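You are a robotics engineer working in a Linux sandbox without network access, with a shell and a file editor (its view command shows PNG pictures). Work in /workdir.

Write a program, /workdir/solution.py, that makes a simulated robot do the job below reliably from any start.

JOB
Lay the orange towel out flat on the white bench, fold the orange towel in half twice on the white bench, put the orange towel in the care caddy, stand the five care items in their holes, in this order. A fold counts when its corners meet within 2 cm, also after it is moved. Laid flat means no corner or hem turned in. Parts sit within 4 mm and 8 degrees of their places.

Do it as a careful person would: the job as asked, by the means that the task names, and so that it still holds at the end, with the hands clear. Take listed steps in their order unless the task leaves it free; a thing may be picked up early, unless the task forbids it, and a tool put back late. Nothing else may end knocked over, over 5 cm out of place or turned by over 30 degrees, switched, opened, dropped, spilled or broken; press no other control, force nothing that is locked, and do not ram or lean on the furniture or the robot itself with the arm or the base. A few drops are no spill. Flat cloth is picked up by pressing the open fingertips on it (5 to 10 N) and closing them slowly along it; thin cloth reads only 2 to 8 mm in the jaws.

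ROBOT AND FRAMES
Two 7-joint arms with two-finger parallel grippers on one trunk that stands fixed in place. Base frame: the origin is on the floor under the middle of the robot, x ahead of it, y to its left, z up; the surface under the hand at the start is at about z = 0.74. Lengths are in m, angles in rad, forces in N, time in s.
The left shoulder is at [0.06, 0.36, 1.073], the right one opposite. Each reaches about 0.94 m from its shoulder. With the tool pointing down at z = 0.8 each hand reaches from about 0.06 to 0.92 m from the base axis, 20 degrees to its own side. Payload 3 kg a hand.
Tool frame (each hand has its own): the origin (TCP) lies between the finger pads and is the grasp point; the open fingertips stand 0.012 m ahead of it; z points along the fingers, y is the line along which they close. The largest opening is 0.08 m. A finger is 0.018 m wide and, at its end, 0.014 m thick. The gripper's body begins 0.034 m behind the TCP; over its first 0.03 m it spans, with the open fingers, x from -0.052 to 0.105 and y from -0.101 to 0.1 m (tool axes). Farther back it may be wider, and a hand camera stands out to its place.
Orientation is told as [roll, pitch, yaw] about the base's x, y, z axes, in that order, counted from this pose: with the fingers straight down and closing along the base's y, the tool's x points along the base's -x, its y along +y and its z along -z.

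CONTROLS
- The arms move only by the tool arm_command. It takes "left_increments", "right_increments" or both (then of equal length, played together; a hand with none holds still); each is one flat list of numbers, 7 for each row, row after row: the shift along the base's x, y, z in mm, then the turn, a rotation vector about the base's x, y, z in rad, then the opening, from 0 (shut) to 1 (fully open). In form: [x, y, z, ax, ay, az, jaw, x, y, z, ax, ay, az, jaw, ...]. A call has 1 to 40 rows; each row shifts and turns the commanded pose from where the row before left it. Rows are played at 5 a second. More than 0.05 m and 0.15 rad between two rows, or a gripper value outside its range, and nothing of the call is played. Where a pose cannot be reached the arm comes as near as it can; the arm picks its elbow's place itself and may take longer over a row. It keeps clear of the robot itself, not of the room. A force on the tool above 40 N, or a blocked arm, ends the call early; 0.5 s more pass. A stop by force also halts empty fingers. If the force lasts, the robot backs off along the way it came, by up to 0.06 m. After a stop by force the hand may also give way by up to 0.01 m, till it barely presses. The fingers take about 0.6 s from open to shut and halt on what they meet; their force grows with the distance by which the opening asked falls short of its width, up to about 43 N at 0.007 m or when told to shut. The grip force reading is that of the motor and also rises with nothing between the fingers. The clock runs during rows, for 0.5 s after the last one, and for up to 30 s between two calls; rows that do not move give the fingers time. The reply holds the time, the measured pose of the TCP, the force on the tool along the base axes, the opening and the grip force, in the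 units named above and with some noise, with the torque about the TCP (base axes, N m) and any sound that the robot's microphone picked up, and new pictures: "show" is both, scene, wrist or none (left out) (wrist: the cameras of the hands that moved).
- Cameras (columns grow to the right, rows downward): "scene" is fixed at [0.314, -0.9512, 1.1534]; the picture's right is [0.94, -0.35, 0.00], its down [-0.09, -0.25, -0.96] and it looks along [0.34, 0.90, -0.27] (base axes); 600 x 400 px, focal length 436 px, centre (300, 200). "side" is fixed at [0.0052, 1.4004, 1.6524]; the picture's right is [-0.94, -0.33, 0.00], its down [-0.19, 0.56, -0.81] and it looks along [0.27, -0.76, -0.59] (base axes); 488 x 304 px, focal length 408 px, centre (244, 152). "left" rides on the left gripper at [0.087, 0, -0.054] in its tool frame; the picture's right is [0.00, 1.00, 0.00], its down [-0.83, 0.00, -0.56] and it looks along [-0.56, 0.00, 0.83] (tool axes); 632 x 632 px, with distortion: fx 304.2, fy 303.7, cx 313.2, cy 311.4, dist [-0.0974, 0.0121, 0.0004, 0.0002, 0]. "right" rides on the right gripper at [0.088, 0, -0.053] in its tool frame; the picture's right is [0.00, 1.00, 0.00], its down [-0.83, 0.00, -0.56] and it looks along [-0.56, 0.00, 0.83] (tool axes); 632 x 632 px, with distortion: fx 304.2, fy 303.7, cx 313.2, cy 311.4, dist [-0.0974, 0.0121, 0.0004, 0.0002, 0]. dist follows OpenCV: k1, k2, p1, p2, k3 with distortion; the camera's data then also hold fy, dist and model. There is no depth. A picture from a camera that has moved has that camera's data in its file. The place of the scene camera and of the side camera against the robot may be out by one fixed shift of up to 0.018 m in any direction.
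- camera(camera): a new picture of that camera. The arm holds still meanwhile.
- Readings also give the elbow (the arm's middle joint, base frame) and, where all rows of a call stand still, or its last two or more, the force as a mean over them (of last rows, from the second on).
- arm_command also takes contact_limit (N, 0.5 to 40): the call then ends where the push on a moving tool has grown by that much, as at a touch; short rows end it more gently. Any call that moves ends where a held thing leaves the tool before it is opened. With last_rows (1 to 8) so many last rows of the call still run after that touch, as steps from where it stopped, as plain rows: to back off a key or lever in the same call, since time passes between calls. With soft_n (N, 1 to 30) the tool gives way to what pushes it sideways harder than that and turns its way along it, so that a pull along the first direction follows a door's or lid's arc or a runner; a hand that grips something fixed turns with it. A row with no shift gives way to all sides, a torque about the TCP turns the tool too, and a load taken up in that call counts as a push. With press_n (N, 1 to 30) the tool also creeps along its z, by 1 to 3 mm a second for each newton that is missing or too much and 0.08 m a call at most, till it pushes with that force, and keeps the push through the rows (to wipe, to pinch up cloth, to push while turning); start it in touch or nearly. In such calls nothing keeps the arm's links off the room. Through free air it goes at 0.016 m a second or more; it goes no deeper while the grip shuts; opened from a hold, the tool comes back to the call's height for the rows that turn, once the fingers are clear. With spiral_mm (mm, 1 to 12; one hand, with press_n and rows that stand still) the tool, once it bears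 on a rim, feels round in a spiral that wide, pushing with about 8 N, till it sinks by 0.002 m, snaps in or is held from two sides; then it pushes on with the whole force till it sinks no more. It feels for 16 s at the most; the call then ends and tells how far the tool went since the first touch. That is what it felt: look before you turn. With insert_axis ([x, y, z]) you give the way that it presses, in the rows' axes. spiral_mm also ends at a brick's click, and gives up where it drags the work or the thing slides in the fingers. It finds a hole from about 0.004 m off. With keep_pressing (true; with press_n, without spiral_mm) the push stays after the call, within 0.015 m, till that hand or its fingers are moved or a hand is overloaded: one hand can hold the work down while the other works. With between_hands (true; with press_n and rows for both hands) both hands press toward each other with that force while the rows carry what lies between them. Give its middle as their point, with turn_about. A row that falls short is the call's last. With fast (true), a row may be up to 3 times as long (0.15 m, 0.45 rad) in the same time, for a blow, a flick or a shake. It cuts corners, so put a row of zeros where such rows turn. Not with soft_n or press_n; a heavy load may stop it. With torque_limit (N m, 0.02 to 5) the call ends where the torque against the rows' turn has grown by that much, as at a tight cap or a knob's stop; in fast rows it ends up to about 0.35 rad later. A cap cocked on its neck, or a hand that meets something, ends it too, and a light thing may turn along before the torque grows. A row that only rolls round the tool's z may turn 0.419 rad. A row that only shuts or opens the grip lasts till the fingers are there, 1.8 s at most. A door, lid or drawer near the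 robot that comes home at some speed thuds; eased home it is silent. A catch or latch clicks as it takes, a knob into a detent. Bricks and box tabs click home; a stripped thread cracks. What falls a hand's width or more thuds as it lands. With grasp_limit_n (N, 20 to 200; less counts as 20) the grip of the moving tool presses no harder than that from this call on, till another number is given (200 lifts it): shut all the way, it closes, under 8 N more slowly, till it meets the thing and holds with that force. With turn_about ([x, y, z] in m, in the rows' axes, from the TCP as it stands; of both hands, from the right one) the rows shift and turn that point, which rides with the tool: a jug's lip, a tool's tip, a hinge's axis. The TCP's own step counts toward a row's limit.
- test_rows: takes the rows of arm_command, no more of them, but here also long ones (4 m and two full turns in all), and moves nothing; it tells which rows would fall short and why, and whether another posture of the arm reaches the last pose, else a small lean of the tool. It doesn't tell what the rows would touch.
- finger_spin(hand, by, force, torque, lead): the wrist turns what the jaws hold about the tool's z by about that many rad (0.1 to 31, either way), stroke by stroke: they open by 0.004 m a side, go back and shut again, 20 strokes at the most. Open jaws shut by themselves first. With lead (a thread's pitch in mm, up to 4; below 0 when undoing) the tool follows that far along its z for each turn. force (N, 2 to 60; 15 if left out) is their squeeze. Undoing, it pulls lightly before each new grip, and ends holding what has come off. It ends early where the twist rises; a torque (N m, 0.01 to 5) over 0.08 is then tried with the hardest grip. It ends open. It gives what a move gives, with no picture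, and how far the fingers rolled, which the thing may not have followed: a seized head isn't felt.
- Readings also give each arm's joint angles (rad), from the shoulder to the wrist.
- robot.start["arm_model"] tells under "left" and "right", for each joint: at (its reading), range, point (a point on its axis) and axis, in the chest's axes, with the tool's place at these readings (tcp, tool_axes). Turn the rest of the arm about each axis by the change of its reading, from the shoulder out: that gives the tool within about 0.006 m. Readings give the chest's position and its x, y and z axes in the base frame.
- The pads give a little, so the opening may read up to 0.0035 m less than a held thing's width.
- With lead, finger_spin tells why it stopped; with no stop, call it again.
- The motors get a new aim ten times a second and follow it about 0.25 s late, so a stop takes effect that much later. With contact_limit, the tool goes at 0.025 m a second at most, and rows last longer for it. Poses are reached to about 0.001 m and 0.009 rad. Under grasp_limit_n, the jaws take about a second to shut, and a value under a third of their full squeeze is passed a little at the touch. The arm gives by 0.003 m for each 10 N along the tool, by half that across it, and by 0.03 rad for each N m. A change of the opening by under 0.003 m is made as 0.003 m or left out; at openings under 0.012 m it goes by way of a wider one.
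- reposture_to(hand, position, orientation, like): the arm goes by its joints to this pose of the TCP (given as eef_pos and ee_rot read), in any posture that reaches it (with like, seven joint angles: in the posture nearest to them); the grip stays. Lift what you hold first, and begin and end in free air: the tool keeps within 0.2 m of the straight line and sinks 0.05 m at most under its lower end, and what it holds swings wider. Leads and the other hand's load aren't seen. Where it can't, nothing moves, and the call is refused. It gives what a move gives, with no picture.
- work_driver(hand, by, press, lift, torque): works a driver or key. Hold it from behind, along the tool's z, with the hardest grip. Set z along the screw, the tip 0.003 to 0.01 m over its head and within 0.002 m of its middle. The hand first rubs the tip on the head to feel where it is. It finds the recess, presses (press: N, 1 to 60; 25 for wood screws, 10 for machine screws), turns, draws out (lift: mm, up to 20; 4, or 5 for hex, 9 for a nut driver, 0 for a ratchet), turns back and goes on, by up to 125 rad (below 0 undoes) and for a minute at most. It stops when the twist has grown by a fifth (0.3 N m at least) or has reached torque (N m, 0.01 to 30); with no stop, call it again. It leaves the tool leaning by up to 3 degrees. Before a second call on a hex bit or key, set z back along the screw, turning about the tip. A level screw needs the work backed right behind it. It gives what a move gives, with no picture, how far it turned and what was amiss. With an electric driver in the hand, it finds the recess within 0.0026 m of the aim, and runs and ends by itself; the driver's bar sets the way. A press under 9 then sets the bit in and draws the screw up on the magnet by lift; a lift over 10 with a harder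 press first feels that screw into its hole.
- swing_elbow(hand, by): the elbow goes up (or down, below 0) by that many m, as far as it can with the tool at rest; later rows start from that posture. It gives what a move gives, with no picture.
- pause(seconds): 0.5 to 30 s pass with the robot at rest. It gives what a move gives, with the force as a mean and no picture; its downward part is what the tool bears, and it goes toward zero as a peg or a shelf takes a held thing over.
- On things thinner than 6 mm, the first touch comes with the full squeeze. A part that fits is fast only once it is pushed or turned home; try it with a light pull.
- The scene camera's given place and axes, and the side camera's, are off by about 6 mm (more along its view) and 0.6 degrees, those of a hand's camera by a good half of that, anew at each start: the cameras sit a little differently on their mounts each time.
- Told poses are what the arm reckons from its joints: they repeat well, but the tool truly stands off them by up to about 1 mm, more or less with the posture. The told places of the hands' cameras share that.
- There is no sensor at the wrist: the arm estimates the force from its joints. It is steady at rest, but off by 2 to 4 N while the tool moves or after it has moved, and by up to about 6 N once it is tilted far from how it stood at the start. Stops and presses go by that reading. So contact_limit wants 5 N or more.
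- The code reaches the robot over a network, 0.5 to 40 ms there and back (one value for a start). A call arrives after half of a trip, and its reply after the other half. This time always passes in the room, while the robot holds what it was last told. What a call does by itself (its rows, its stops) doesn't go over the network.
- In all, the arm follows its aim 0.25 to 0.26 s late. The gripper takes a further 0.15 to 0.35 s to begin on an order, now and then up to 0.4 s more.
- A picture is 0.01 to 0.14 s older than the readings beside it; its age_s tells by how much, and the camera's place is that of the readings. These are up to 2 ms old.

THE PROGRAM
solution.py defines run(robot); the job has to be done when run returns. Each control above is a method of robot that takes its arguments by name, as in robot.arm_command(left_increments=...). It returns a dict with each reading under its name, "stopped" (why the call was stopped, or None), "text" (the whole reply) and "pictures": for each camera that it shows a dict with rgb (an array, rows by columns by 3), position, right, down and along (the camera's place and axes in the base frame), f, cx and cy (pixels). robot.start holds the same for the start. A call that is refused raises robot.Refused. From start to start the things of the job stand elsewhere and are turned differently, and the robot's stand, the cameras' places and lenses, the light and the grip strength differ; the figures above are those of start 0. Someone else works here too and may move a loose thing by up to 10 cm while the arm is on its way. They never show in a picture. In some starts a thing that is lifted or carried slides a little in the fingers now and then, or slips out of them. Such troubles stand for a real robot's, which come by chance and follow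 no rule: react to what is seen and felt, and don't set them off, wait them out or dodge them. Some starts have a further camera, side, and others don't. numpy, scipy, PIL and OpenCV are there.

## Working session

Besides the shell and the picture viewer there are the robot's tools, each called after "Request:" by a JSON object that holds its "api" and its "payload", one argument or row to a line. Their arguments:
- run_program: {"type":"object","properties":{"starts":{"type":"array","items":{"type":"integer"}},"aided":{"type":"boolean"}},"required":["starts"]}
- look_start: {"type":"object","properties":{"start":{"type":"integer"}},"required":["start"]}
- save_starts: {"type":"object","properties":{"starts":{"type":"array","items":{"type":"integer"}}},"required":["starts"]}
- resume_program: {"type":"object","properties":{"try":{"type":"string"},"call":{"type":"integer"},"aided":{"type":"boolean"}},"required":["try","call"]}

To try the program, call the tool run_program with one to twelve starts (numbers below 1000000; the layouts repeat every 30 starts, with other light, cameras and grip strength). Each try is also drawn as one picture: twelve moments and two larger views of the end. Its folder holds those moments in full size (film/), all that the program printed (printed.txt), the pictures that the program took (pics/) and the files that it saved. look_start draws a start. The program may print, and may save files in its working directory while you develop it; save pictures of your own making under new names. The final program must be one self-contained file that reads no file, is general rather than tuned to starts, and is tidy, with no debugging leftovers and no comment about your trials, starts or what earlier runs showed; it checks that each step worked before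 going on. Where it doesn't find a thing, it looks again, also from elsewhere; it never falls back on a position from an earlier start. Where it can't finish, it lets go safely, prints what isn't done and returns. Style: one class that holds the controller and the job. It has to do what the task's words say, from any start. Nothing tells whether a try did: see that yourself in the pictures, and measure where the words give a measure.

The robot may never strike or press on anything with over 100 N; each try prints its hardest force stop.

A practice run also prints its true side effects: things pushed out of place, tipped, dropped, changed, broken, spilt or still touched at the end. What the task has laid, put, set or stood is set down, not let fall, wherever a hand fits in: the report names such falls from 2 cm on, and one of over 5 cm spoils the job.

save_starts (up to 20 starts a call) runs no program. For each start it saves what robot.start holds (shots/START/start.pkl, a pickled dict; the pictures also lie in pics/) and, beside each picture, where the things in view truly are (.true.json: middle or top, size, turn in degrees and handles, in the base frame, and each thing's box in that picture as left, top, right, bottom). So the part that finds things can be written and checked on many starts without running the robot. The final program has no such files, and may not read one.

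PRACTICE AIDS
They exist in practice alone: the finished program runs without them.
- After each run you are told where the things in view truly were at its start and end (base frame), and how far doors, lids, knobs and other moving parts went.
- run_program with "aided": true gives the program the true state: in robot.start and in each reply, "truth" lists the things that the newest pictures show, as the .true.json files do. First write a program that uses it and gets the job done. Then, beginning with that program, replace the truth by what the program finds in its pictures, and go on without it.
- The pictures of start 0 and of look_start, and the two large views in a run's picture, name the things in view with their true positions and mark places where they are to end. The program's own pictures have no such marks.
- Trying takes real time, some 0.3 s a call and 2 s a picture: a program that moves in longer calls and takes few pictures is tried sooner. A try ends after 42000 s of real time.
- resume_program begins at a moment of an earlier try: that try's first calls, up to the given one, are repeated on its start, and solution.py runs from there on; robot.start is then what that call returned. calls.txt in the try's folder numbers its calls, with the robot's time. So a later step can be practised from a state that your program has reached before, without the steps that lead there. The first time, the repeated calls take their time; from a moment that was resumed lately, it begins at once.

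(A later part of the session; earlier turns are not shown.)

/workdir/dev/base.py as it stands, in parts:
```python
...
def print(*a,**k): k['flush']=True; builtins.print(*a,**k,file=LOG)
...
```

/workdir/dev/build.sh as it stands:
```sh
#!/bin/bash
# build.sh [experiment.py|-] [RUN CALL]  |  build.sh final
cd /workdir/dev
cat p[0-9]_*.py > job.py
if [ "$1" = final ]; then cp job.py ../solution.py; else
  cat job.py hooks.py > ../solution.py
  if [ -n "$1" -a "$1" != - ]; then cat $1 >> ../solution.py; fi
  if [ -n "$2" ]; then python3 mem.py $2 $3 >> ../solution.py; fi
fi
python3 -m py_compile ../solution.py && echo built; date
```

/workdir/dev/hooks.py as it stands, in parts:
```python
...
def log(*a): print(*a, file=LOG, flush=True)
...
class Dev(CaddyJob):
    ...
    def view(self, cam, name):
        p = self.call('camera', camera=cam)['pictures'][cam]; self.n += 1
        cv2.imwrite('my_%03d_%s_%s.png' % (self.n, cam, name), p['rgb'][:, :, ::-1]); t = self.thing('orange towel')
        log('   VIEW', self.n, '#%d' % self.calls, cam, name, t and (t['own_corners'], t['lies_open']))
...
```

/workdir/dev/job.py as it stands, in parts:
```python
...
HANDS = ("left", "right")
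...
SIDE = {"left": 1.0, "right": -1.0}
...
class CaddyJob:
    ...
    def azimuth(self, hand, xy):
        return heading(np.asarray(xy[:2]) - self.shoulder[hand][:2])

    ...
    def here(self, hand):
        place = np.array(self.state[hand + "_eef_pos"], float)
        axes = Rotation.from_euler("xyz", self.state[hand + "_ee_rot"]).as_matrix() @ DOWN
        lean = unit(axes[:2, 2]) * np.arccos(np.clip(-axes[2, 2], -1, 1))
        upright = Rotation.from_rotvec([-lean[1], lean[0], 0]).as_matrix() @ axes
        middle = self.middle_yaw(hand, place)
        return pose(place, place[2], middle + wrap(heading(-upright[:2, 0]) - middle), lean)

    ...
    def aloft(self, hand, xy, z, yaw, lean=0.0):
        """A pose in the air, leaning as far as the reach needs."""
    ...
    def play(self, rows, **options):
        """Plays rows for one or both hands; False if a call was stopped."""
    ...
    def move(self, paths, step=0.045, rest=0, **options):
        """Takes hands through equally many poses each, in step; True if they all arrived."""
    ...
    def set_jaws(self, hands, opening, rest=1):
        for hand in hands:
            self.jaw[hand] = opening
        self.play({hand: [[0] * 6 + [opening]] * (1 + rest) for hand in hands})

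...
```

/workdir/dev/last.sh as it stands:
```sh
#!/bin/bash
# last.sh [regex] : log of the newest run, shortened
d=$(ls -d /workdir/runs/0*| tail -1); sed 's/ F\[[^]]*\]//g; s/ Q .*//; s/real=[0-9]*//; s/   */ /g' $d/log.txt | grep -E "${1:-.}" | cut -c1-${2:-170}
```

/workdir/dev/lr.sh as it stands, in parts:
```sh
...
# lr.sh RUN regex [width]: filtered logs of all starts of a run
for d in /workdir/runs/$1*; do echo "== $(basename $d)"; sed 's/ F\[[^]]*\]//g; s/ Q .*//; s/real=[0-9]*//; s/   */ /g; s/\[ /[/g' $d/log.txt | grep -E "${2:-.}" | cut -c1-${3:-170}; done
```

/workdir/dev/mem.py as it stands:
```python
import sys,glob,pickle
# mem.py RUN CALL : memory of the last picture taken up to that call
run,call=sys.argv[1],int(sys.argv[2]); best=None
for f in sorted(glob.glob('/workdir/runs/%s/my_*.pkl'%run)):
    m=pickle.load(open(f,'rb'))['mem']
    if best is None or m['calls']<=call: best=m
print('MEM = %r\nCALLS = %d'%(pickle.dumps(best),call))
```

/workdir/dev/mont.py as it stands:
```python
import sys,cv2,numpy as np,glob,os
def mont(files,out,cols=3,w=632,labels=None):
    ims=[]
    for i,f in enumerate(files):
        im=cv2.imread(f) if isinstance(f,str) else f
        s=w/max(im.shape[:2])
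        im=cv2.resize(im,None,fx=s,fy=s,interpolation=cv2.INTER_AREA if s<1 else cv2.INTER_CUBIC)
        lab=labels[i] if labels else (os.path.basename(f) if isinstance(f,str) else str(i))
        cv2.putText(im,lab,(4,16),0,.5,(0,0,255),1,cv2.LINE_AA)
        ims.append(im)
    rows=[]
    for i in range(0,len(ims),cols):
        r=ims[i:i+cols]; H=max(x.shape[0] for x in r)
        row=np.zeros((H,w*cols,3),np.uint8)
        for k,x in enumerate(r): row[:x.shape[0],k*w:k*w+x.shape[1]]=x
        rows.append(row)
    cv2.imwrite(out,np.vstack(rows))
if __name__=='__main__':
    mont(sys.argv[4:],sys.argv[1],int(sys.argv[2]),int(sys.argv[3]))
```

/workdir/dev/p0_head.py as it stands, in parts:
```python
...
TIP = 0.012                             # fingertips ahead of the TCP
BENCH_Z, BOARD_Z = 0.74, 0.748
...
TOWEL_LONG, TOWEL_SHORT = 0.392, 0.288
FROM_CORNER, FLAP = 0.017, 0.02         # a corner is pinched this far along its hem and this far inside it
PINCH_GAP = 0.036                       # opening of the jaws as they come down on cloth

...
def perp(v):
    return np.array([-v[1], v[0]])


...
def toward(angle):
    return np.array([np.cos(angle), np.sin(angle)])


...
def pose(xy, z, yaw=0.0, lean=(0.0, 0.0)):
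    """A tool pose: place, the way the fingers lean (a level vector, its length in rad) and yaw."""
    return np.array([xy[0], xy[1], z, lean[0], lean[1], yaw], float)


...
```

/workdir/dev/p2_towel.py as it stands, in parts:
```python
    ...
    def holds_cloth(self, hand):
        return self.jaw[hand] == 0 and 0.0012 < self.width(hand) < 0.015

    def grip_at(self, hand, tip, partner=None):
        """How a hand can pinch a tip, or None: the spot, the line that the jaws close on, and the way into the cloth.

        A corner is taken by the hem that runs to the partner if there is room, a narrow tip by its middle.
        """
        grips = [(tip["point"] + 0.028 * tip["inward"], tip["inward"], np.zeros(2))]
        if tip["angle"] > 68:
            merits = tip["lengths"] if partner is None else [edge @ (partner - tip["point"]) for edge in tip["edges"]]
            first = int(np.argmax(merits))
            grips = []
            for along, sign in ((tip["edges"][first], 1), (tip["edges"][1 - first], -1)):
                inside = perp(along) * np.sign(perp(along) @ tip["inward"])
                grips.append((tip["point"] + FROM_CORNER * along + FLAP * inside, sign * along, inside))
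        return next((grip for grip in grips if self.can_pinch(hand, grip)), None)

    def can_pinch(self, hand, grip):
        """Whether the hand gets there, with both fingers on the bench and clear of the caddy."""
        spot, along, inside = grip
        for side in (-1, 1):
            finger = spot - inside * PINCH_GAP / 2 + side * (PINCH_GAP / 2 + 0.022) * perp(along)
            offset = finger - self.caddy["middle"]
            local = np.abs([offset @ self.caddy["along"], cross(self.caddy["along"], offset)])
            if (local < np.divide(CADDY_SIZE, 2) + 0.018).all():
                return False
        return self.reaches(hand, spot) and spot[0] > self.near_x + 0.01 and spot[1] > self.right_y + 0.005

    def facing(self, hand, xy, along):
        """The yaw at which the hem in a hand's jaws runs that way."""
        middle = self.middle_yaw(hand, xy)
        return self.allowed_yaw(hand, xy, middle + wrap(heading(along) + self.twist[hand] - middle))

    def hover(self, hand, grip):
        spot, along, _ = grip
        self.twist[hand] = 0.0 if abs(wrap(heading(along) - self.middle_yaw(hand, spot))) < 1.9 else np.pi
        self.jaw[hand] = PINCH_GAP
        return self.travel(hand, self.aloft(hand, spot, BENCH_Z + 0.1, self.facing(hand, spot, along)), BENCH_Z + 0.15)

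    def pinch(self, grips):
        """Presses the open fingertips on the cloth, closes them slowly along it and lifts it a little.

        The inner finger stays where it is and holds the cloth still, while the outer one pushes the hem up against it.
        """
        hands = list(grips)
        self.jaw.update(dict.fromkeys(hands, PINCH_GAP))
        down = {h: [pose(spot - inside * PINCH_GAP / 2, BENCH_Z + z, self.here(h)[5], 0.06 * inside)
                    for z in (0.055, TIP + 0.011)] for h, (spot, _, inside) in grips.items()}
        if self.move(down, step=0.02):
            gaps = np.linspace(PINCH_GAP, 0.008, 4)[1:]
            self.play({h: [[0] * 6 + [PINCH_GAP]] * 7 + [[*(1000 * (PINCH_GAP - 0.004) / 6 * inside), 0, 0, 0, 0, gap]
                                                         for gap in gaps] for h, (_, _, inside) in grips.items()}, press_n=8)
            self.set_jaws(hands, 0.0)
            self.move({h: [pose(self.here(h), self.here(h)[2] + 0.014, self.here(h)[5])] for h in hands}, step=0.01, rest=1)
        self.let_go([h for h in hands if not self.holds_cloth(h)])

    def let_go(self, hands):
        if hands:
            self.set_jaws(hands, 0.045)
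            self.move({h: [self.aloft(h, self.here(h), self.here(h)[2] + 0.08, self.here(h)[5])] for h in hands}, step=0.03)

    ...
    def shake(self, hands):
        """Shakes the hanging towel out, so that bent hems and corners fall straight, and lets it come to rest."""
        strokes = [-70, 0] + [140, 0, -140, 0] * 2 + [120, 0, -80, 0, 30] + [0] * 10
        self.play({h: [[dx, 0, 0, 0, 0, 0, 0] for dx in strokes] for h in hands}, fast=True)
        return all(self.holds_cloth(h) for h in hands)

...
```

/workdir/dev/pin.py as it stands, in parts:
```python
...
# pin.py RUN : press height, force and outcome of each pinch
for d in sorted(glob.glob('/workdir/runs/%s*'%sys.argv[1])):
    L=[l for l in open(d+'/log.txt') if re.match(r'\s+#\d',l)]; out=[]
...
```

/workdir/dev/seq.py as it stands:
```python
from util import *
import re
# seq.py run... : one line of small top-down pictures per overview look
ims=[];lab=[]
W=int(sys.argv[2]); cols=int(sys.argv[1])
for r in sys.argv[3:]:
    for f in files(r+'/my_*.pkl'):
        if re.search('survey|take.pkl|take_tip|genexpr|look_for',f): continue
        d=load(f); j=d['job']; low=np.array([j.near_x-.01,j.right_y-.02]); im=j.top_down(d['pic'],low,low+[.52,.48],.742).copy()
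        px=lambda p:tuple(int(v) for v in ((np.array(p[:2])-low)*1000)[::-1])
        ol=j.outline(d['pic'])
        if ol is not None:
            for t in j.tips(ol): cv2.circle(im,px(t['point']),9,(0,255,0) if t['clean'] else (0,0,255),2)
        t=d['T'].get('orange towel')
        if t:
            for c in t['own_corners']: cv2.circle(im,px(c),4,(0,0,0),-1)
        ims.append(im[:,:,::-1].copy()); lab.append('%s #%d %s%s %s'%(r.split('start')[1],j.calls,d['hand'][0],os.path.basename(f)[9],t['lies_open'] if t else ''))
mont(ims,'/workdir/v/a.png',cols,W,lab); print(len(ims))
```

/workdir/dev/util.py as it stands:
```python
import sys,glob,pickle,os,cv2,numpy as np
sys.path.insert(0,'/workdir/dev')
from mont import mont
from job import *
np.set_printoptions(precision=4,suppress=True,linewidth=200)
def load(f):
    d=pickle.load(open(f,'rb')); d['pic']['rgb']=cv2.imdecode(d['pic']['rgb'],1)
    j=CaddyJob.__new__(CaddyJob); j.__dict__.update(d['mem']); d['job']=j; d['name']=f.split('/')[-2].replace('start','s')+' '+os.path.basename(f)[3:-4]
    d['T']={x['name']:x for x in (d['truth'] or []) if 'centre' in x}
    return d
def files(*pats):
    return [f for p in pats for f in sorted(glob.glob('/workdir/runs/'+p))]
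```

View /workdir/v/a.png

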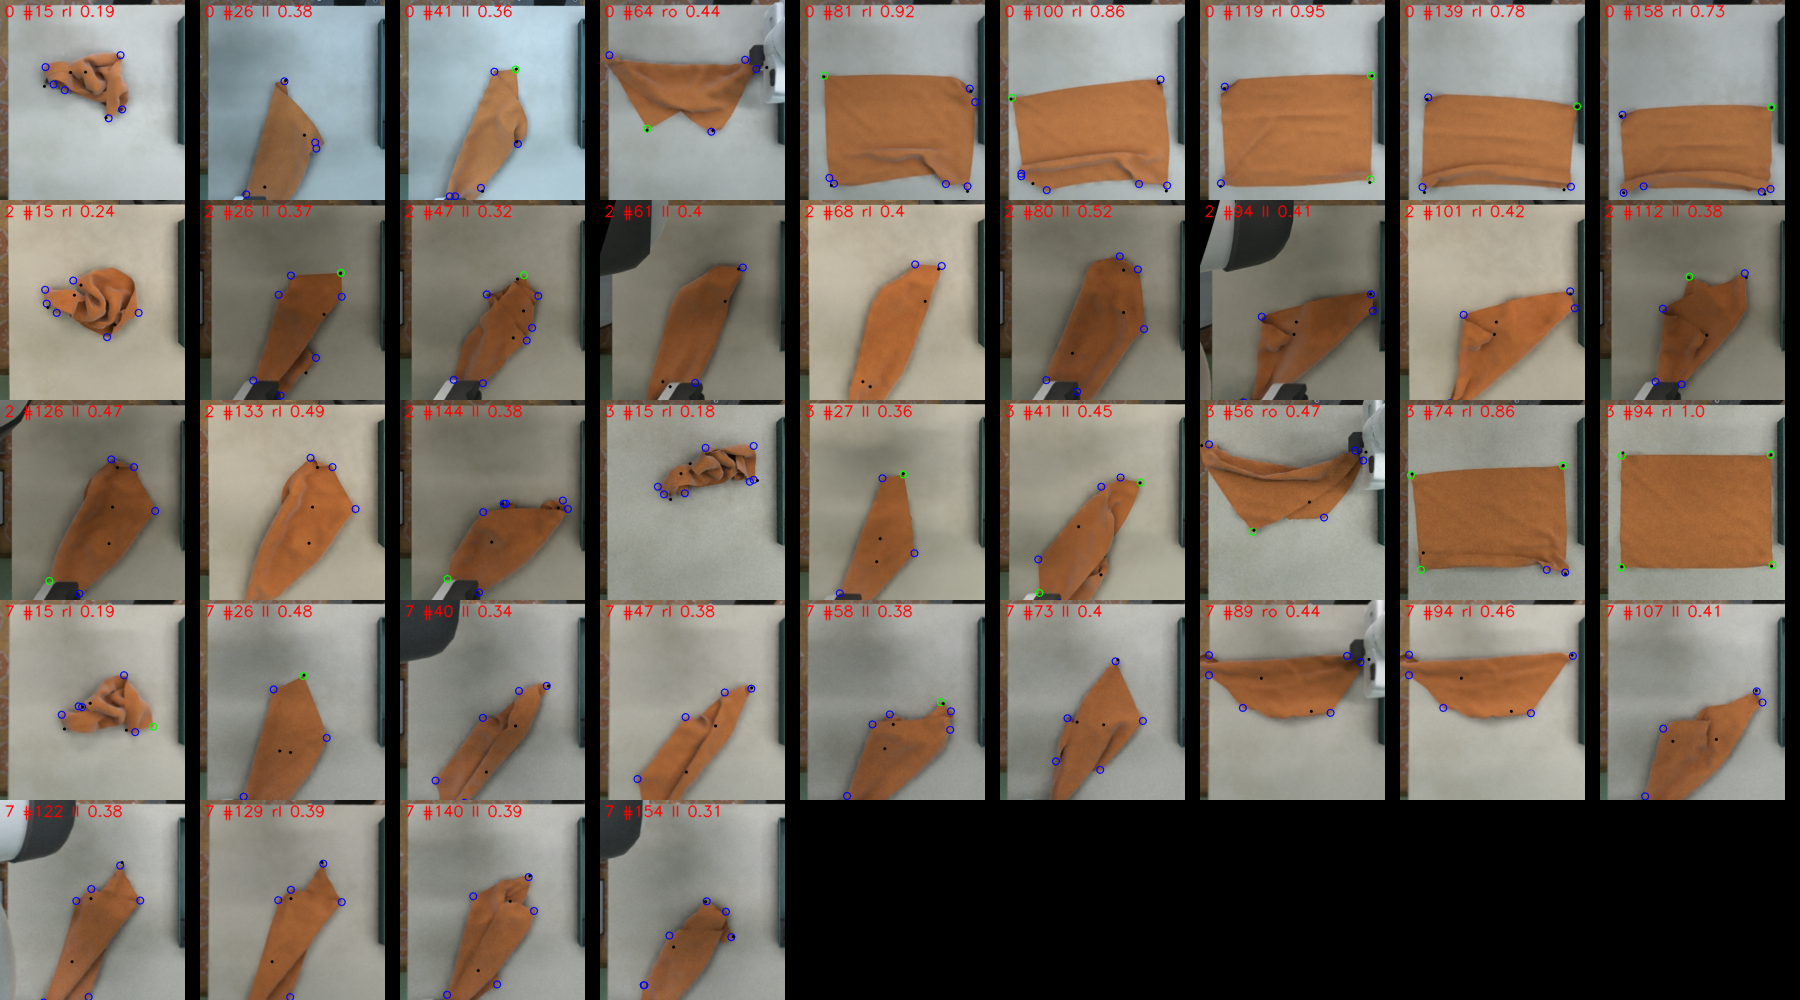

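```bash
cd /workdir/dev; grep -E "^(>|<) (spread|take )" ../runs/034_start7/log.txt | sed 's/real=.*//' | cut -c1-100 | sed -n 9,16p; grep -h -A1 -E "#[0-9]+ " ../runs/034*/log.txt ../runs/033*/log.txt | grep -B1 "held thing left" | grep -v press_n | grep "#" | sed 's/ F\[[^]]*\]//g; s/ Q .*//; s/   */ /g' | awk '{print}' | grep -v " 0\.7[5-7]" | cut -c1-170
python3 - <<'E'
s=open('p2_towel.py').read()
a=s.index('    def pinch('); b=s.index('    def let_go(')
s=s[:a]+'''    def pinch(self, grips):
        """Presses the open fingertips on the cloth, closes them slowly along it and lifts it a little.

        A fingertip that slides away from the robot digs into the bench, so the hand draws back as fast as it closes.
        """
        hands = list(grips)
        self.jaw.update(dict.fromkeys(hands, PINCH_GAP))
        down = {h: [pose(spot, BENCH_Z + z, self.here(h)[5], 0.02 * inside) for z in (0.055, TIP + 0.011)]
                for h, (spot, _, inside) in grips.items()}
        if self.move(down, step=0.02):
            gaps = [*np.linspace(PINCH_GAP, 0.008, 6)[1:], 0.008]
            rows = {}
            for hand, (spot, along, _) in grips.items():
                back = -np.tanh(3 * perp(along) @ toward(self.azimuth(hand, spot))) * perp(along) * (PINCH_GAP - gaps[0]) / 2
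                rows[hand] = [[0] * 6 + [PINCH_GAP]] * 6 + [[*(1000 * back), 0, 0, 0, 0, gap] for gap in gaps]
            self.play(rows, press_n=8)
            self.set_jaws(hands, 0.0)
            self.move({h: [pose(self.here(h), self.here(h)[2] + 0.014, self.here(h)[5])] for h in hands}, step=0.01, rest=1)
        self.let_go([h for h in hands if not self.holds_cloth(h)])

'''+s[b:]
s=s.replace('grips.append((tip["point"] + FROM_CORNER * along + FLAP * inside, sign * along, inside))','grips.append((tip["point"] + FROM_CORNER * along + FROM_HEM * inside, sign * along, inside))')
s=s.replace("finger = spot - inside * PINCH_GAP / 2 + side * (PINCH_GAP / 2 + 0.022) * perp(along)","finger = spot + side * (PINCH_GAP / 2 + 0.018) * perp(along)").replace("        spot, along, inside = grip\n        for side","        spot, along, _ = grip\n        for side")
open('p2_towel.py','w').write(s)
s=open('p0_head.py').read()
s=s.replace('''FROM_CORNER, FLAP = 0.017, 0.02         # a corner is pinched this far along its hem and this far inside it
PINCH_GAP = 0.036 ''','''FROM_CORNER, FROM_HEM = 0.017, 0.011    # a corner is pinched this far along its hem and this far inside it
FLAP = 0.02                             # so much of the cloth then stands between the fingers
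PINCH_GAP = 0.038 ''')
open('p0_head.py','w').write(s)
E
```

```text
> take {right: tip[ 0.498 -0.159] a88 f1.2 l0.041/0.044} [ 0.808 -0.41 ] 
< take True t=160 #68 
> take {left: tip[ 0.392 -0.225] a73 f3.3 l0.038/0.173} [ 0.807 -0.41 ] 
< take True t=194 #79 
> spread 0.4217 0.2500 (0.3880, -0.1095) -1 
< spread True t=211 #84 
> take {right: tip[ 0.378 -0.076] a62 f5.0 l0.041/0.188} 
< take True t=239 #101 
 #115 t=236.9 l[ 0.476 -0.057 1.119 0.003 0.002 -1.567] w0.0019 g33 r[ 0.476 -0.407 1.118 0.005 -0. 1.564] w0.0000 g8 
```

```bash
cd /workdir/dev; cat > e17.py <<'E'
def experiment(job):
    job.twist = {h: 0.0 for h in HANDS}
    y = {'left': -0.11, 'right': -0.53}; yaw = {h: job.facing(h, (0.4, y[h]), (0, -SIDE[h])) for h in HANDS}
    def carry(*pts, **o): return job.move({h: [job.aloft(h, (x, y[h]), BENCH_Z + z, yaw[h]) for x, z in pts] for h in HANDS}, **o)
    job.move({h: [job.aloft(h, job.here(h), BENCH_Z + 0.15, job.here(h)[5])] for h in HANDS})
    for k in range(6):
        carry((0.47, 0.37)); job.shake(HANDS)
        carry((0.66, 0.29), step=0.03, rest=4); job.view('scene', 'shaken%d' % k)
        if k % 2:
            carry((0.66, 0.26), (0.36, 0.18), step=0.04); job.view('scene', 'brushed%d' % k)
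            carry((0.36, 0.29), (0.66, 0.29), step=0.04, rest=4); job.view('scene', 'back%d' % k)
        carry((0.38, 0.035), step=0.03); job.view('scene', 'laid%d' % k)
E
./build.sh e17.py 034_start7 79
```

```text
built
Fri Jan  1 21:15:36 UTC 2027
```

Request:
{"api": "resume_program", "payload": {
  "try": "034_start7",
  "call": 79,
  "aided": true
}}

```text
start 7: the program ran to its end; ended at 311 s after 49 calls; force stops 1, the hardest at 48 N; side effects: orange towel is still touched; picture: runs/035_start7/film.png
truly, at the start (base frame, m): orange towel middle [0.521, -0.251, 0.764], its own corners [[0.569, -0.359, 0.744], [0.511, -0.312, 0.741], [0.572, -0.198, 0.745], [0.501, -0.292, 0.741]], 19% lying open; white bench top [0.64, 0.079, 0.74], turned 90.0 degrees; care caddy top [0.415, 0.054, 0.744], turned 90.0 degrees; green solution bottle middle [0.492, 0.249, 0.794], turned -90.0 degrees; mini whitener bottle middle [0.306, 0.249, 0.788], turned -90.0 degrees; round dauber brush middle [0.552, 0.249, 0.79], turned -90.0 degrees; suede eraser middle [0.416, 0.247, 0.779], turned 123.0 degrees; cedar block middle [0.366, 0.249, 0.775], turned -90.0 degrees; stock board middle [0.43, 0.249, 0.744], turned -90.0 degrees; care caddy middle [0.445, 0.054, 0.758], turned -90.0 degrees; folded grey shorts middle [0.436, 0.479, 0.764], turned -89.0 degrees; folded black shorts middle [0.428, 0.476, 0.748], turned -91.0 degrees
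truly, at the end (base frame, m): orange towel middle [0.435, -0.332, 0.746], its own corners [[0.379, -0.09, 0.768], [0.579, -0.255, 0.756], [0.379, -0.527, 0.763], [0.526, -0.382, 0.741]], 53% lying open; white bench top [0.64, 0.079, 0.74], turned 90.0 degrees; care caddy top [0.415, 0.054, 0.744], turned 90.0 degrees; green solution bottle middle [0.492, 0.249, 0.794], turned -90.0 degrees; mini whitener bottle middle [0.306, 0.249, 0.788], turned -90.0 degrees; round dauber brush middle [0.552, 0.249, 0.79], turned -90.0 degrees; suede eraser middle [0.416, 0.247, 0.779], turned 123.0 degrees; cedar block middle [0.366, 0.249, 0.775], turned -90.0 degrees; care caddy middle [0.445, 0.054, 0.758], turned -90.0 degrees; stock board middle [0.43, 0.249, 0.744], turned -90.0 degrees
```

```bash
cd /workdir/dev; cat > crop.py <<'E'
import sys,glob,cv2
from mont import mont
# crop.py cols w x0 y0 x1 y1 pattern
c,w,x0,y0,x1,y1=map(int,sys.argv[1:7]); F=[f for p in sys.argv[7:] for f in sorted(glob.glob('/workdir/runs/'+p))]
mont([cv2.imread(f)[y0:y1,x0:x1].copy() for f in F],'/workdir/v/a.png',c,w,[f.split('/')[-1][3:-4].replace('scene_','') for f in F]); print(len(F))
E
python3 crop.py 6 270 150 40 450 360 '035_start7/my_*.png'; grep VIEW ../runs/035_start7/log.txt | awk '{print $5,$9,$10,$11,$15,$16,$17}' | tr -d '[],'
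```

```text
18
shaken0 0.683 -0.251 0.801 0.641 -0.397 0.803
laid0 0.569 -0.246 0.752 0.518 -0.384 0.741
shaken1 0.695 -0.251 0.805 0.643 -0.398 0.803
brushed1 0.423 -0.252 0.757 0.377 -0.377 0.741
back1 0.689 -0.252 0.805 0.633 -0.398 0.806
laid1 0.584 -0.259 0.756 0.53 -0.385 0.741
shaken2 0.698 -0.251 0.805 0.642 -0.398 0.801
laid2 0.582 -0.259 0.756 0.504 -0.389 0.741
shaken3 0.695 -0.251 0.805 0.633 -0.397 0.805
brushed3 0.423 -0.25 0.756 0.378 -0.376 0.741
back3 0.694 -0.25 0.806 0.632 -0.396 0.807
laid3 0.582 -0.258 0.756 0.525 -0.385 0.741
shaken4 0.693 -0.251 0.805 0.641 -0.398 0.802
laid4 0.579 -0.256 0.756 0.502 -0.388 0.741
shaken5 0.691 -0.251 0.805 0.639 -0.398 0.804
brushed5 0.419 -0.249 0.757 0.376 -0.375 0.741
back5 0.692 -0.251 0.806 0.636 -0.396 0.805
laid5 0.579 -0.255 0.756 0.526 -0.382 0.741
```

View /workdir/v/a.png

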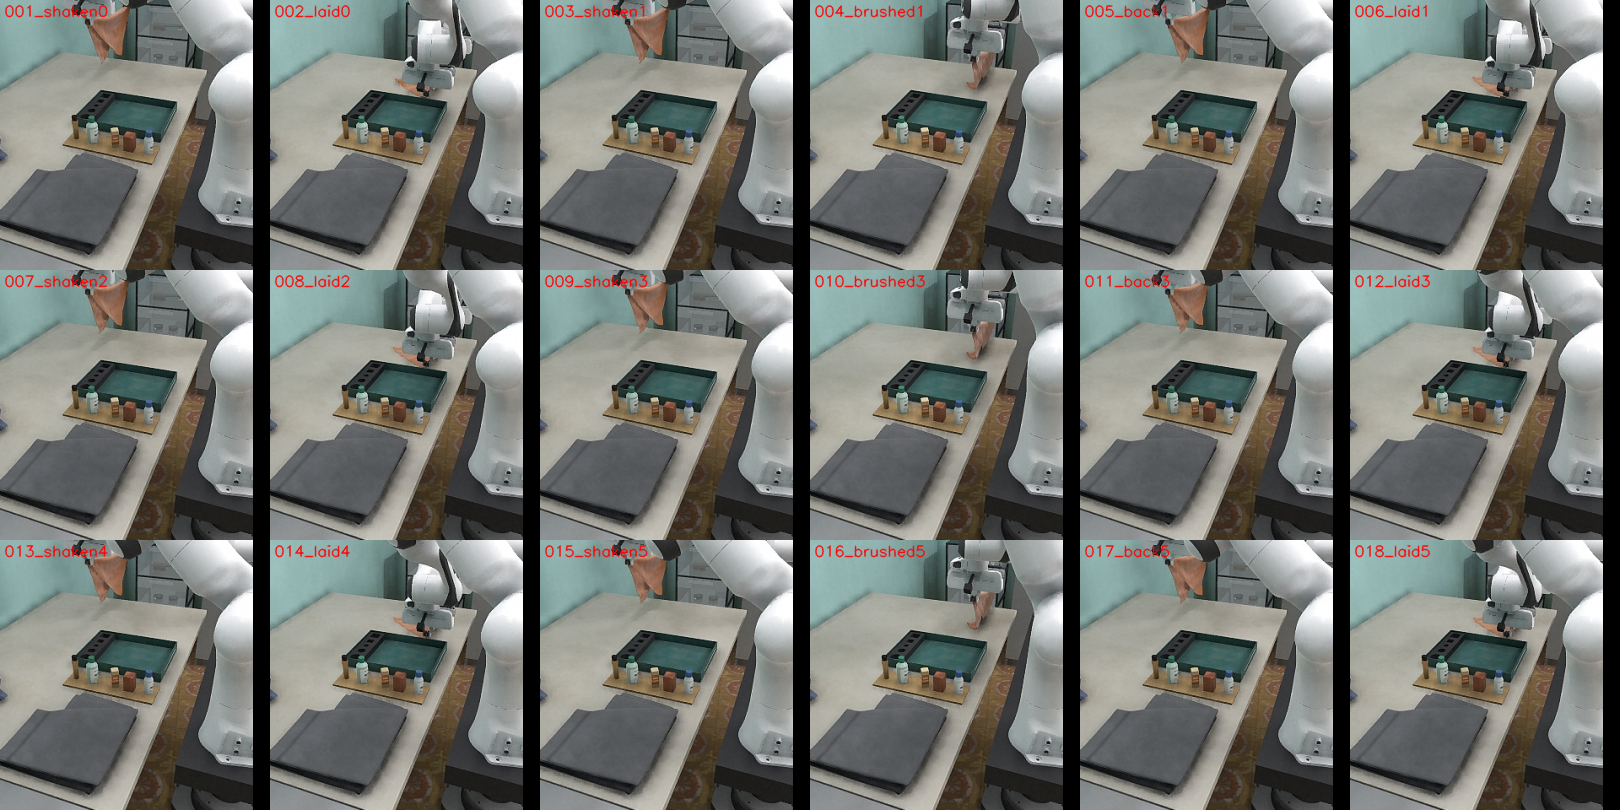

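```bash
cd /workdir/dev; python3 seq.py 9 200 034_start8 034_start13 034_start18 034_start20; cat > flow.sh <<'E'
#!/bin/bash
# flow.sh RUN : one line per start with the steps and their outcomes
for d in /workdir/runs/$1*; do echo -n "$(basename $d | cut -d_ -f2): "; grep -E "^< |TEXT" $d/log.txt | grep -vE "calibrate|find_|lies_flat F|fit_edges|open_out|take_diag|Move|allow" | awk '/TEXT/{if(/force/)printf "!F "; else if(/left the tool/)printf "!L "; else printf "!%s ",$2 $3 $4; next} {n=$2; r=$3; c=$(NF-1); if(n=="best_hem"||n=="next_corner") printf "%s%s ",substr(n,1,4),(r=="None"?"-":"+"); else printf "%s%s%s ",n,(r=="False"?"-":""),c}'; echo; done
E
chmod +x flow.sh; ./flow.sh 034
```

```text
51
start0: best- take#21 trail#24 take#36 trail#39 take#54 spread#59 next+ take#70 spread#75 best+ take#89 spread#94 best+ !L take#108 spread#113 best+ !L take#128 spread#133 best+ !L take#147 spread#152 best+ !F take#166 spread#171 
start13: best- take#21 trail#24 !['lefthandout !['lefthandout take-#27 best- take#38 trail#41 !['lefthandout trail#47 !['lefthandout !['lefthandout take-#50 best- !F take#62 trail#65 !['lefthandout !['lefthandout take-#69 best- take#81 trail#84 !['lefthandout take#92 spread#97 next- best- take#112 trail#115 !['lefthandout take#127 trail#130 !['lefthandout !['lefthandout take-#133 best- take#145 trail#148 !['lefthandout take#156 spread#161 
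start18: best- !L take#21 trail#24 !L !L take#49 trail#52 take#63 trail#66 take#75 spread#80 next+ take#90 spread#95 next- best- !L take#112 trail#115 !L take#134 trail#137 take#145 spread#150 next+ take#160 spread#165 best- !F take#178 trail#181 
start2: best- take#21 trail#24 !['lefthandout !L take#42 trail#45 !['lefthandout !L take#56 trail#59 !['lefthandout !['lefthandout take-#62 best- !F take#75 trail#78 !['lefthandout !F take#89 trail#92 !['lefthandout !['lefthandout take-#95 best- !L take#107 trail#110 !['lefthandout take#121 trail#124 !['lefthandout !['lefthandout take-#127 best- take#139 trail#142 !['lefthandout !L take#153 trail#156 
start20: best- take#21 trail#24 !['lefthandout trail#30 !['lefthandout take#48 trail#51 !['lefthandout !['lefthandout take-#54 best- take#67 trail#70 !['lefthandout !['lefthandout take-#73 best- take#85 trail#88 !['lefthandout !['lefthandout take-#91 best- !F !F take#111 trail#114 !['lefthandout !F take#125 trail#128 !['lefthandout take#136 spread#141 next+ take#152 spread#157 
start3: best- take#22 trail#25 !['lefthandout take#36 trail#39 !['lefthandout take#47 spread#52 next+ take#62 spread#67 best+ !F take#82 spread#87 lies_flatlies_flat lay_flat#94 
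start7: best- take#21 trail#24 take#35 trail#38 !['lefthandout !['lefthandout take-#41 best- take#53 trail#56 !F take#68 trail#71 !L take#79 spread#84 next- best- take#101 trail#104 !F take#117 trail#120 !['lefthandout !['lefthandout take-#123 best- take#135 trail#138 take#149 trail#152 !['lefthandout take#163 trail#166 
start8: best- take#21 trail#24 !F take#36 trail#39 !['lefthandout !['lefthandout take-#42 best- take#54 trail#57 take#68 trail#71 take#79 spread#84 next- best- take#99 trail#102 !L take#121 trail#124 take#132 spread#137 next- best- take#155 trail#158 take#169 trail#172 
```

View /workdir/v/a.png

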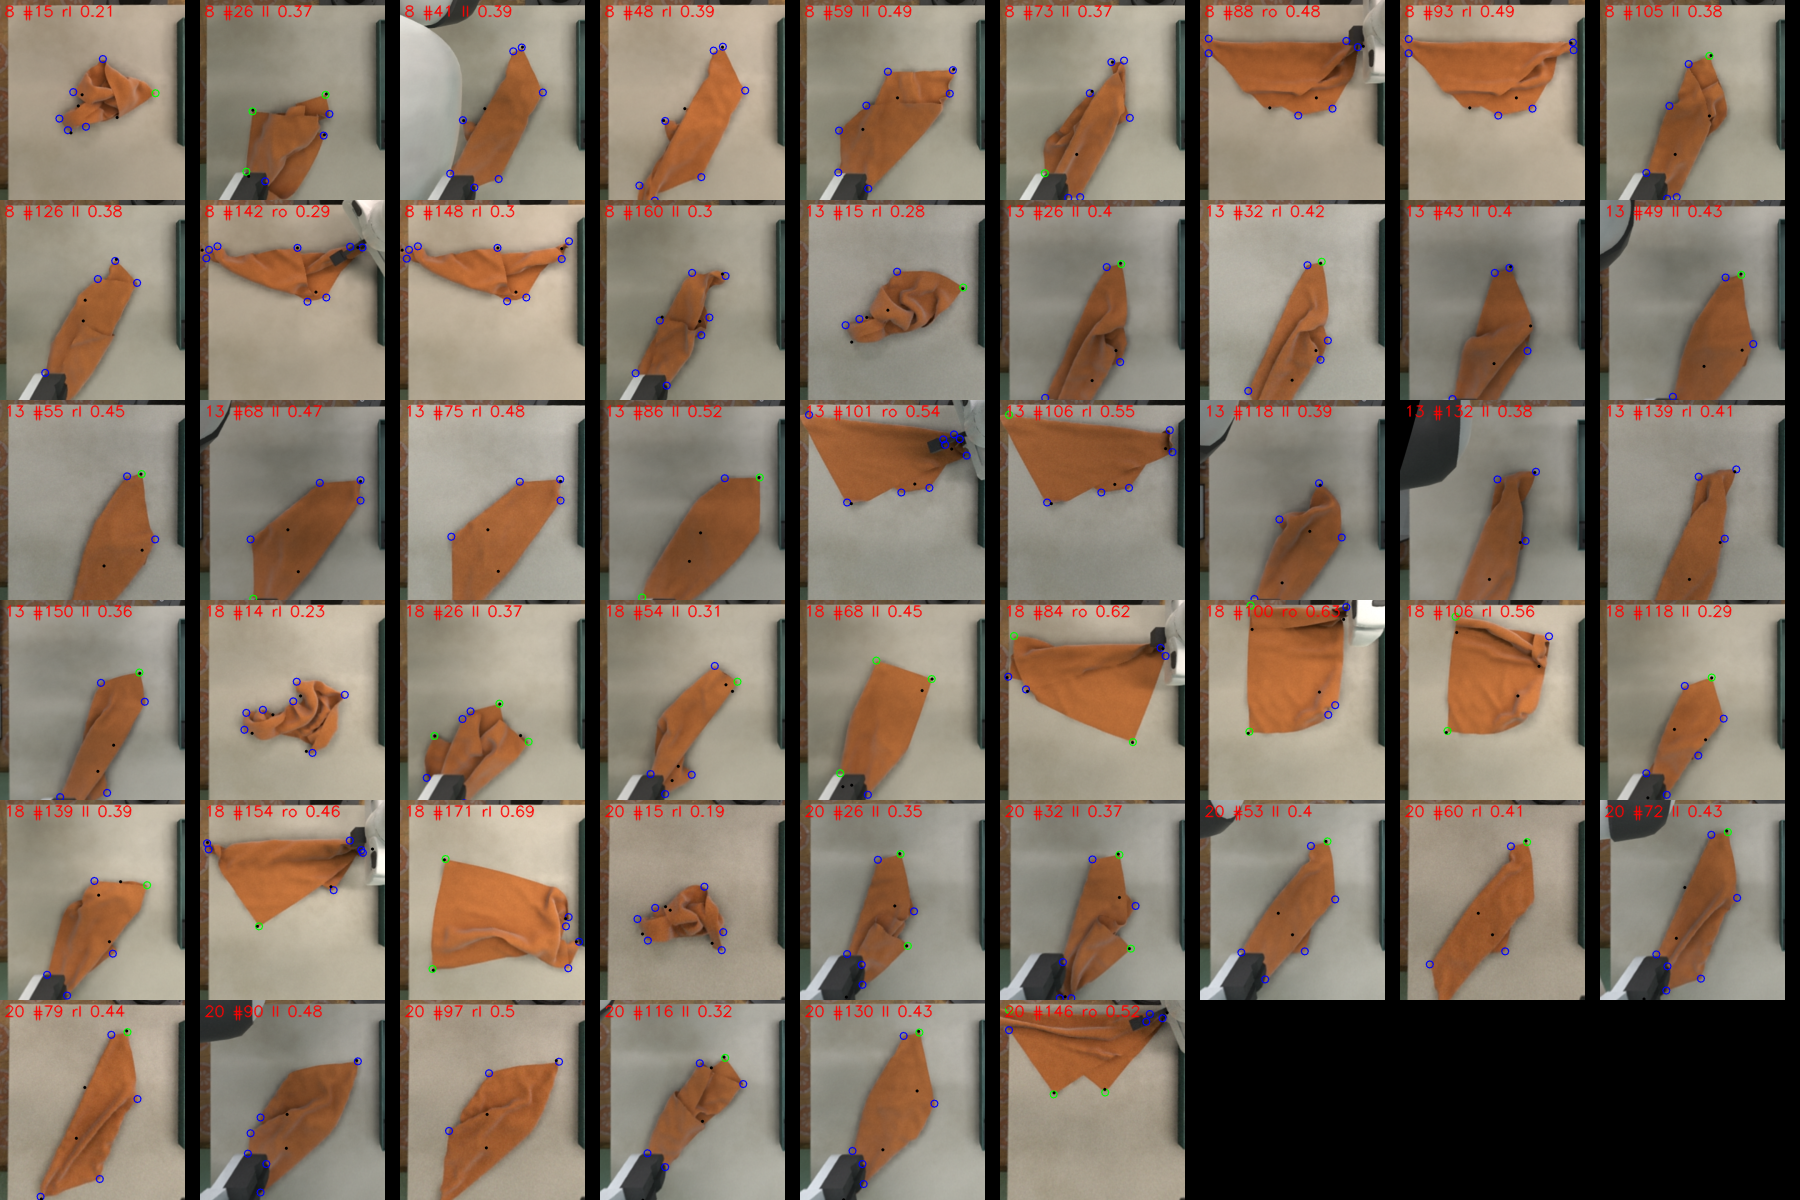

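```bash
cd /workdir/dev; sed 's/ F\[[^]]*\]//g; s/real=[0-9]*//; s/   */ /g; s/\[ /[/g' ../runs/034_start13/log.txt | awk '/#24 /{p=1} /#31 /{p=0} p' | cut -c1-420 | grep -v PIC
```

```text
 #24 t=47.5 r[0.809 -0.485 0.781 -0.002 0.003 -0.55 ] w0.0027 g27 Q [-0.24 1.06 0.1 1.16 -0.11 0.93 0.43]
< trail True t=48 #24 
 #25 t=50.8 l[0.502 -0.217 1.109 -0.265 0.001 0.005] w0.0801 g0 Q [0.76 0.97 0.33 0.48 -0.06 1.87 0.96]
 TEXT ['left hand out of reach, approached as far as the arm can: row 12 (row 12: the arm is stretched; short by 0.009 m and 0.0 rad)']
> take {left: tip[0.392 -0.309] a89 f1.0 l0.041/0.131} [0.808 -0.485] 
 #27 t=55.2 l[0.434 -0.298 0.945 -0.042 -0.036 -2.215] w0.0363 g0 Q [0.66 0.88 0.6 1.19 -0.43 1.18 -0.98]
 TEXT ['left hand out of reach, approached as far as the arm can: row 19 (row 19: the arm would meet the other arm; short by 0.01 m and 0.122 rad)']
< take False t=55 #27 
< take_diagonal False t=55 #27 
< open_out None t=55 #27 
 #28 t=56.7 r[0.808 -0.485 0.781 -0.002 0.003 -0.548] w0.0447 g0 Q [-0.24 1.06 0.1 1.16 -0.11 0.92 0.43]
 #29 t=57.8 r[0.808 -0.485 0.86 -0.003 0.004 -0.548] w0.0447 g0 Q [-0.24 0.92 0.11 1.2 -0.1 1.02 0.43]
 #30 t=61.7 l[0.419 0.301 1.1 -0.002 -0.003 0. ] w0.0363 g0 Q [-0.12 -0.62 0.25 2.57 0.16 1.18 0.02]
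```

```bash
cd /workdir/dev; cat > e17.py <<'E'
VARS = {
 'line': (0.68, 0.26, [(-60, -40), (-120, -85), (-120, -100)]),
 'arc': (0.68, 0.26, [(-110, -20), (-120, -75), (-70, -130)]),
 'arclow': (0.68, 0.24, [(-130, -25), (-110, -75), (-60, -105)]),
 'back0': (0.58, 0.28, [(100, 0), (0, 0), (-110, -60), (-110, -95), (-80, -90)]),
 'back1': (0.58, 0.28, [(100, 0), (-100, -50), (-110, -95), (-90, -100)]),
 'back2': (0.54, 0.28, [(50, 0), (90, 0), (-80, -60), (-110, -95), (-110, -90)]),
 'back3': (0.54, 0.27, [(140, 0), (0, -30), (-120, -70), (-110, -75), (-70, -60)]),
 'slow': (0.68, 0.26, [(-300 / 20, -225 / 20)] * 20),
}
def experiment(job):
    job.twist = {h: 0.0 for h in HANDS}
    y = {'left': -0.11, 'right': -0.53}; yaw = {h: job.facing(h, (0.4, y[h]), (0, -SIDE[h])) for h in HANDS}
    def carry(*pts, **o): return job.move({h: [job.aloft(h, (x, y[h]), BENCH_Z + z, yaw[h]) for x, z in pts] for h in HANDS}, **o)
    job.move({h: [job.aloft(h, job.here(h), BENCH_Z + 0.15, job.here(h)[5])] for h in HANDS})
    for k, (x, z, rows) in VARS.items():
        carry((0.47, 0.37)); job.shake(HANDS)
        carry((x, z), step=0.03, rest=6)
        job.play({h: [[dx, 0, dz, 0, 0, 0, 0] for dx, dz in rows] for h in HANDS}, fast=True); job.view('scene', k)
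E
./build.sh e17.py 034_start7 79
```

```text
built
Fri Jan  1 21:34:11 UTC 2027
```

Request:
{"api": "resume_program", "payload": {
  "try": "034_start7",
  "call": 79,
  "aided": true
}}

```text
start 7: the program ran to its end; ended at 209 s after 5 calls; force stops 0; side effects: orange towel is still touched; picture: runs/036_start7/film.png
truly, at the start (base frame, m): orange towel middle [0.521, -0.251, 0.764], its own corners [[0.569, -0.359, 0.744], [0.511, -0.312, 0.741], [0.572, -0.198, 0.745], [0.501, -0.292, 0.741]], 19% lying open; white bench top [0.64, 0.079, 0.74], turned 90.0 degrees; care caddy top [0.415, 0.054, 0.744], turned 90.0 degrees; green solution bottle middle [0.492, 0.249, 0.794], turned -90.0 degrees; mini whitener bottle middle [0.306, 0.249, 0.788], turned -90.0 degrees; round dauber brush middle [0.552, 0.249, 0.79], turned -90.0 degrees; suede eraser middle [0.416, 0.247, 0.779], turned 123.0 degrees; cedar block middle [0.366, 0.249, 0.775], turned -90.0 degrees; stock board middle [0.43, 0.249, 0.744], turned -90.0 degrees; care caddy middle [0.445, 0.054, 0.758], turned -90.0 degrees; folded grey shorts middle [0.436, 0.479, 0.764], turned -89.0 degrees; folded black shorts middle [0.428, 0.476, 0.748], turned -91.0 degrees
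truly, at the end (base frame, m): orange towel middle [0.68, -0.332, 0.915], its own corners [[0.679, -0.089, 0.988], [0.684, -0.253, 0.769], [0.68, -0.526, 0.987], [0.652, -0.398, 0.774]], 14% lying open; white bench top [0.64, 0.079, 0.74], turned 90.0 degrees; care caddy top [0.415, 0.054, 0.744], turned 90.0 degrees; green solution bottle middle [0.492, 0.249, 0.794], turned -90.0 degrees; mini whitener bottle middle [0.306, 0.249, 0.788], turned -90.0 degrees; round dauber brush middle [0.552, 0.249, 0.79], turned -90.0 degrees; suede eraser middle [0.416, 0.247, 0.779], turned 123.0 degrees; cedar block middle [0.366, 0.249, 0.775], turned -90.0 degrees; care caddy middle [0.445, 0.054, 0.758], turned -90.0 degrees
Refused: row 3 steps farther than a row can; nothing moved
```

```bash
cd /workdir/dev; grep VIEW ../runs/036_start7/log.txt | awk '{print $5,$9,$10,$11,$15,$16,$17}' | tr -d '[],'; ./last.sh 'fast|TEXT' 130 | head -6
```

```text
 #82 t=205.7 l[ 0.47 -0.11 1.111 -0.002 0.002 -1.569] w0.0027 g25 r[ 0.47 -0.53 1.109 -0. -0.005 1.569] w0.0025 g8 {'fast': True}
 job.play({h: [[dx, 0, dz, 0, 0, 0, 0] for dx, dz in rows] for h in HANDS}, fast=True); job.view('scene', k)
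```

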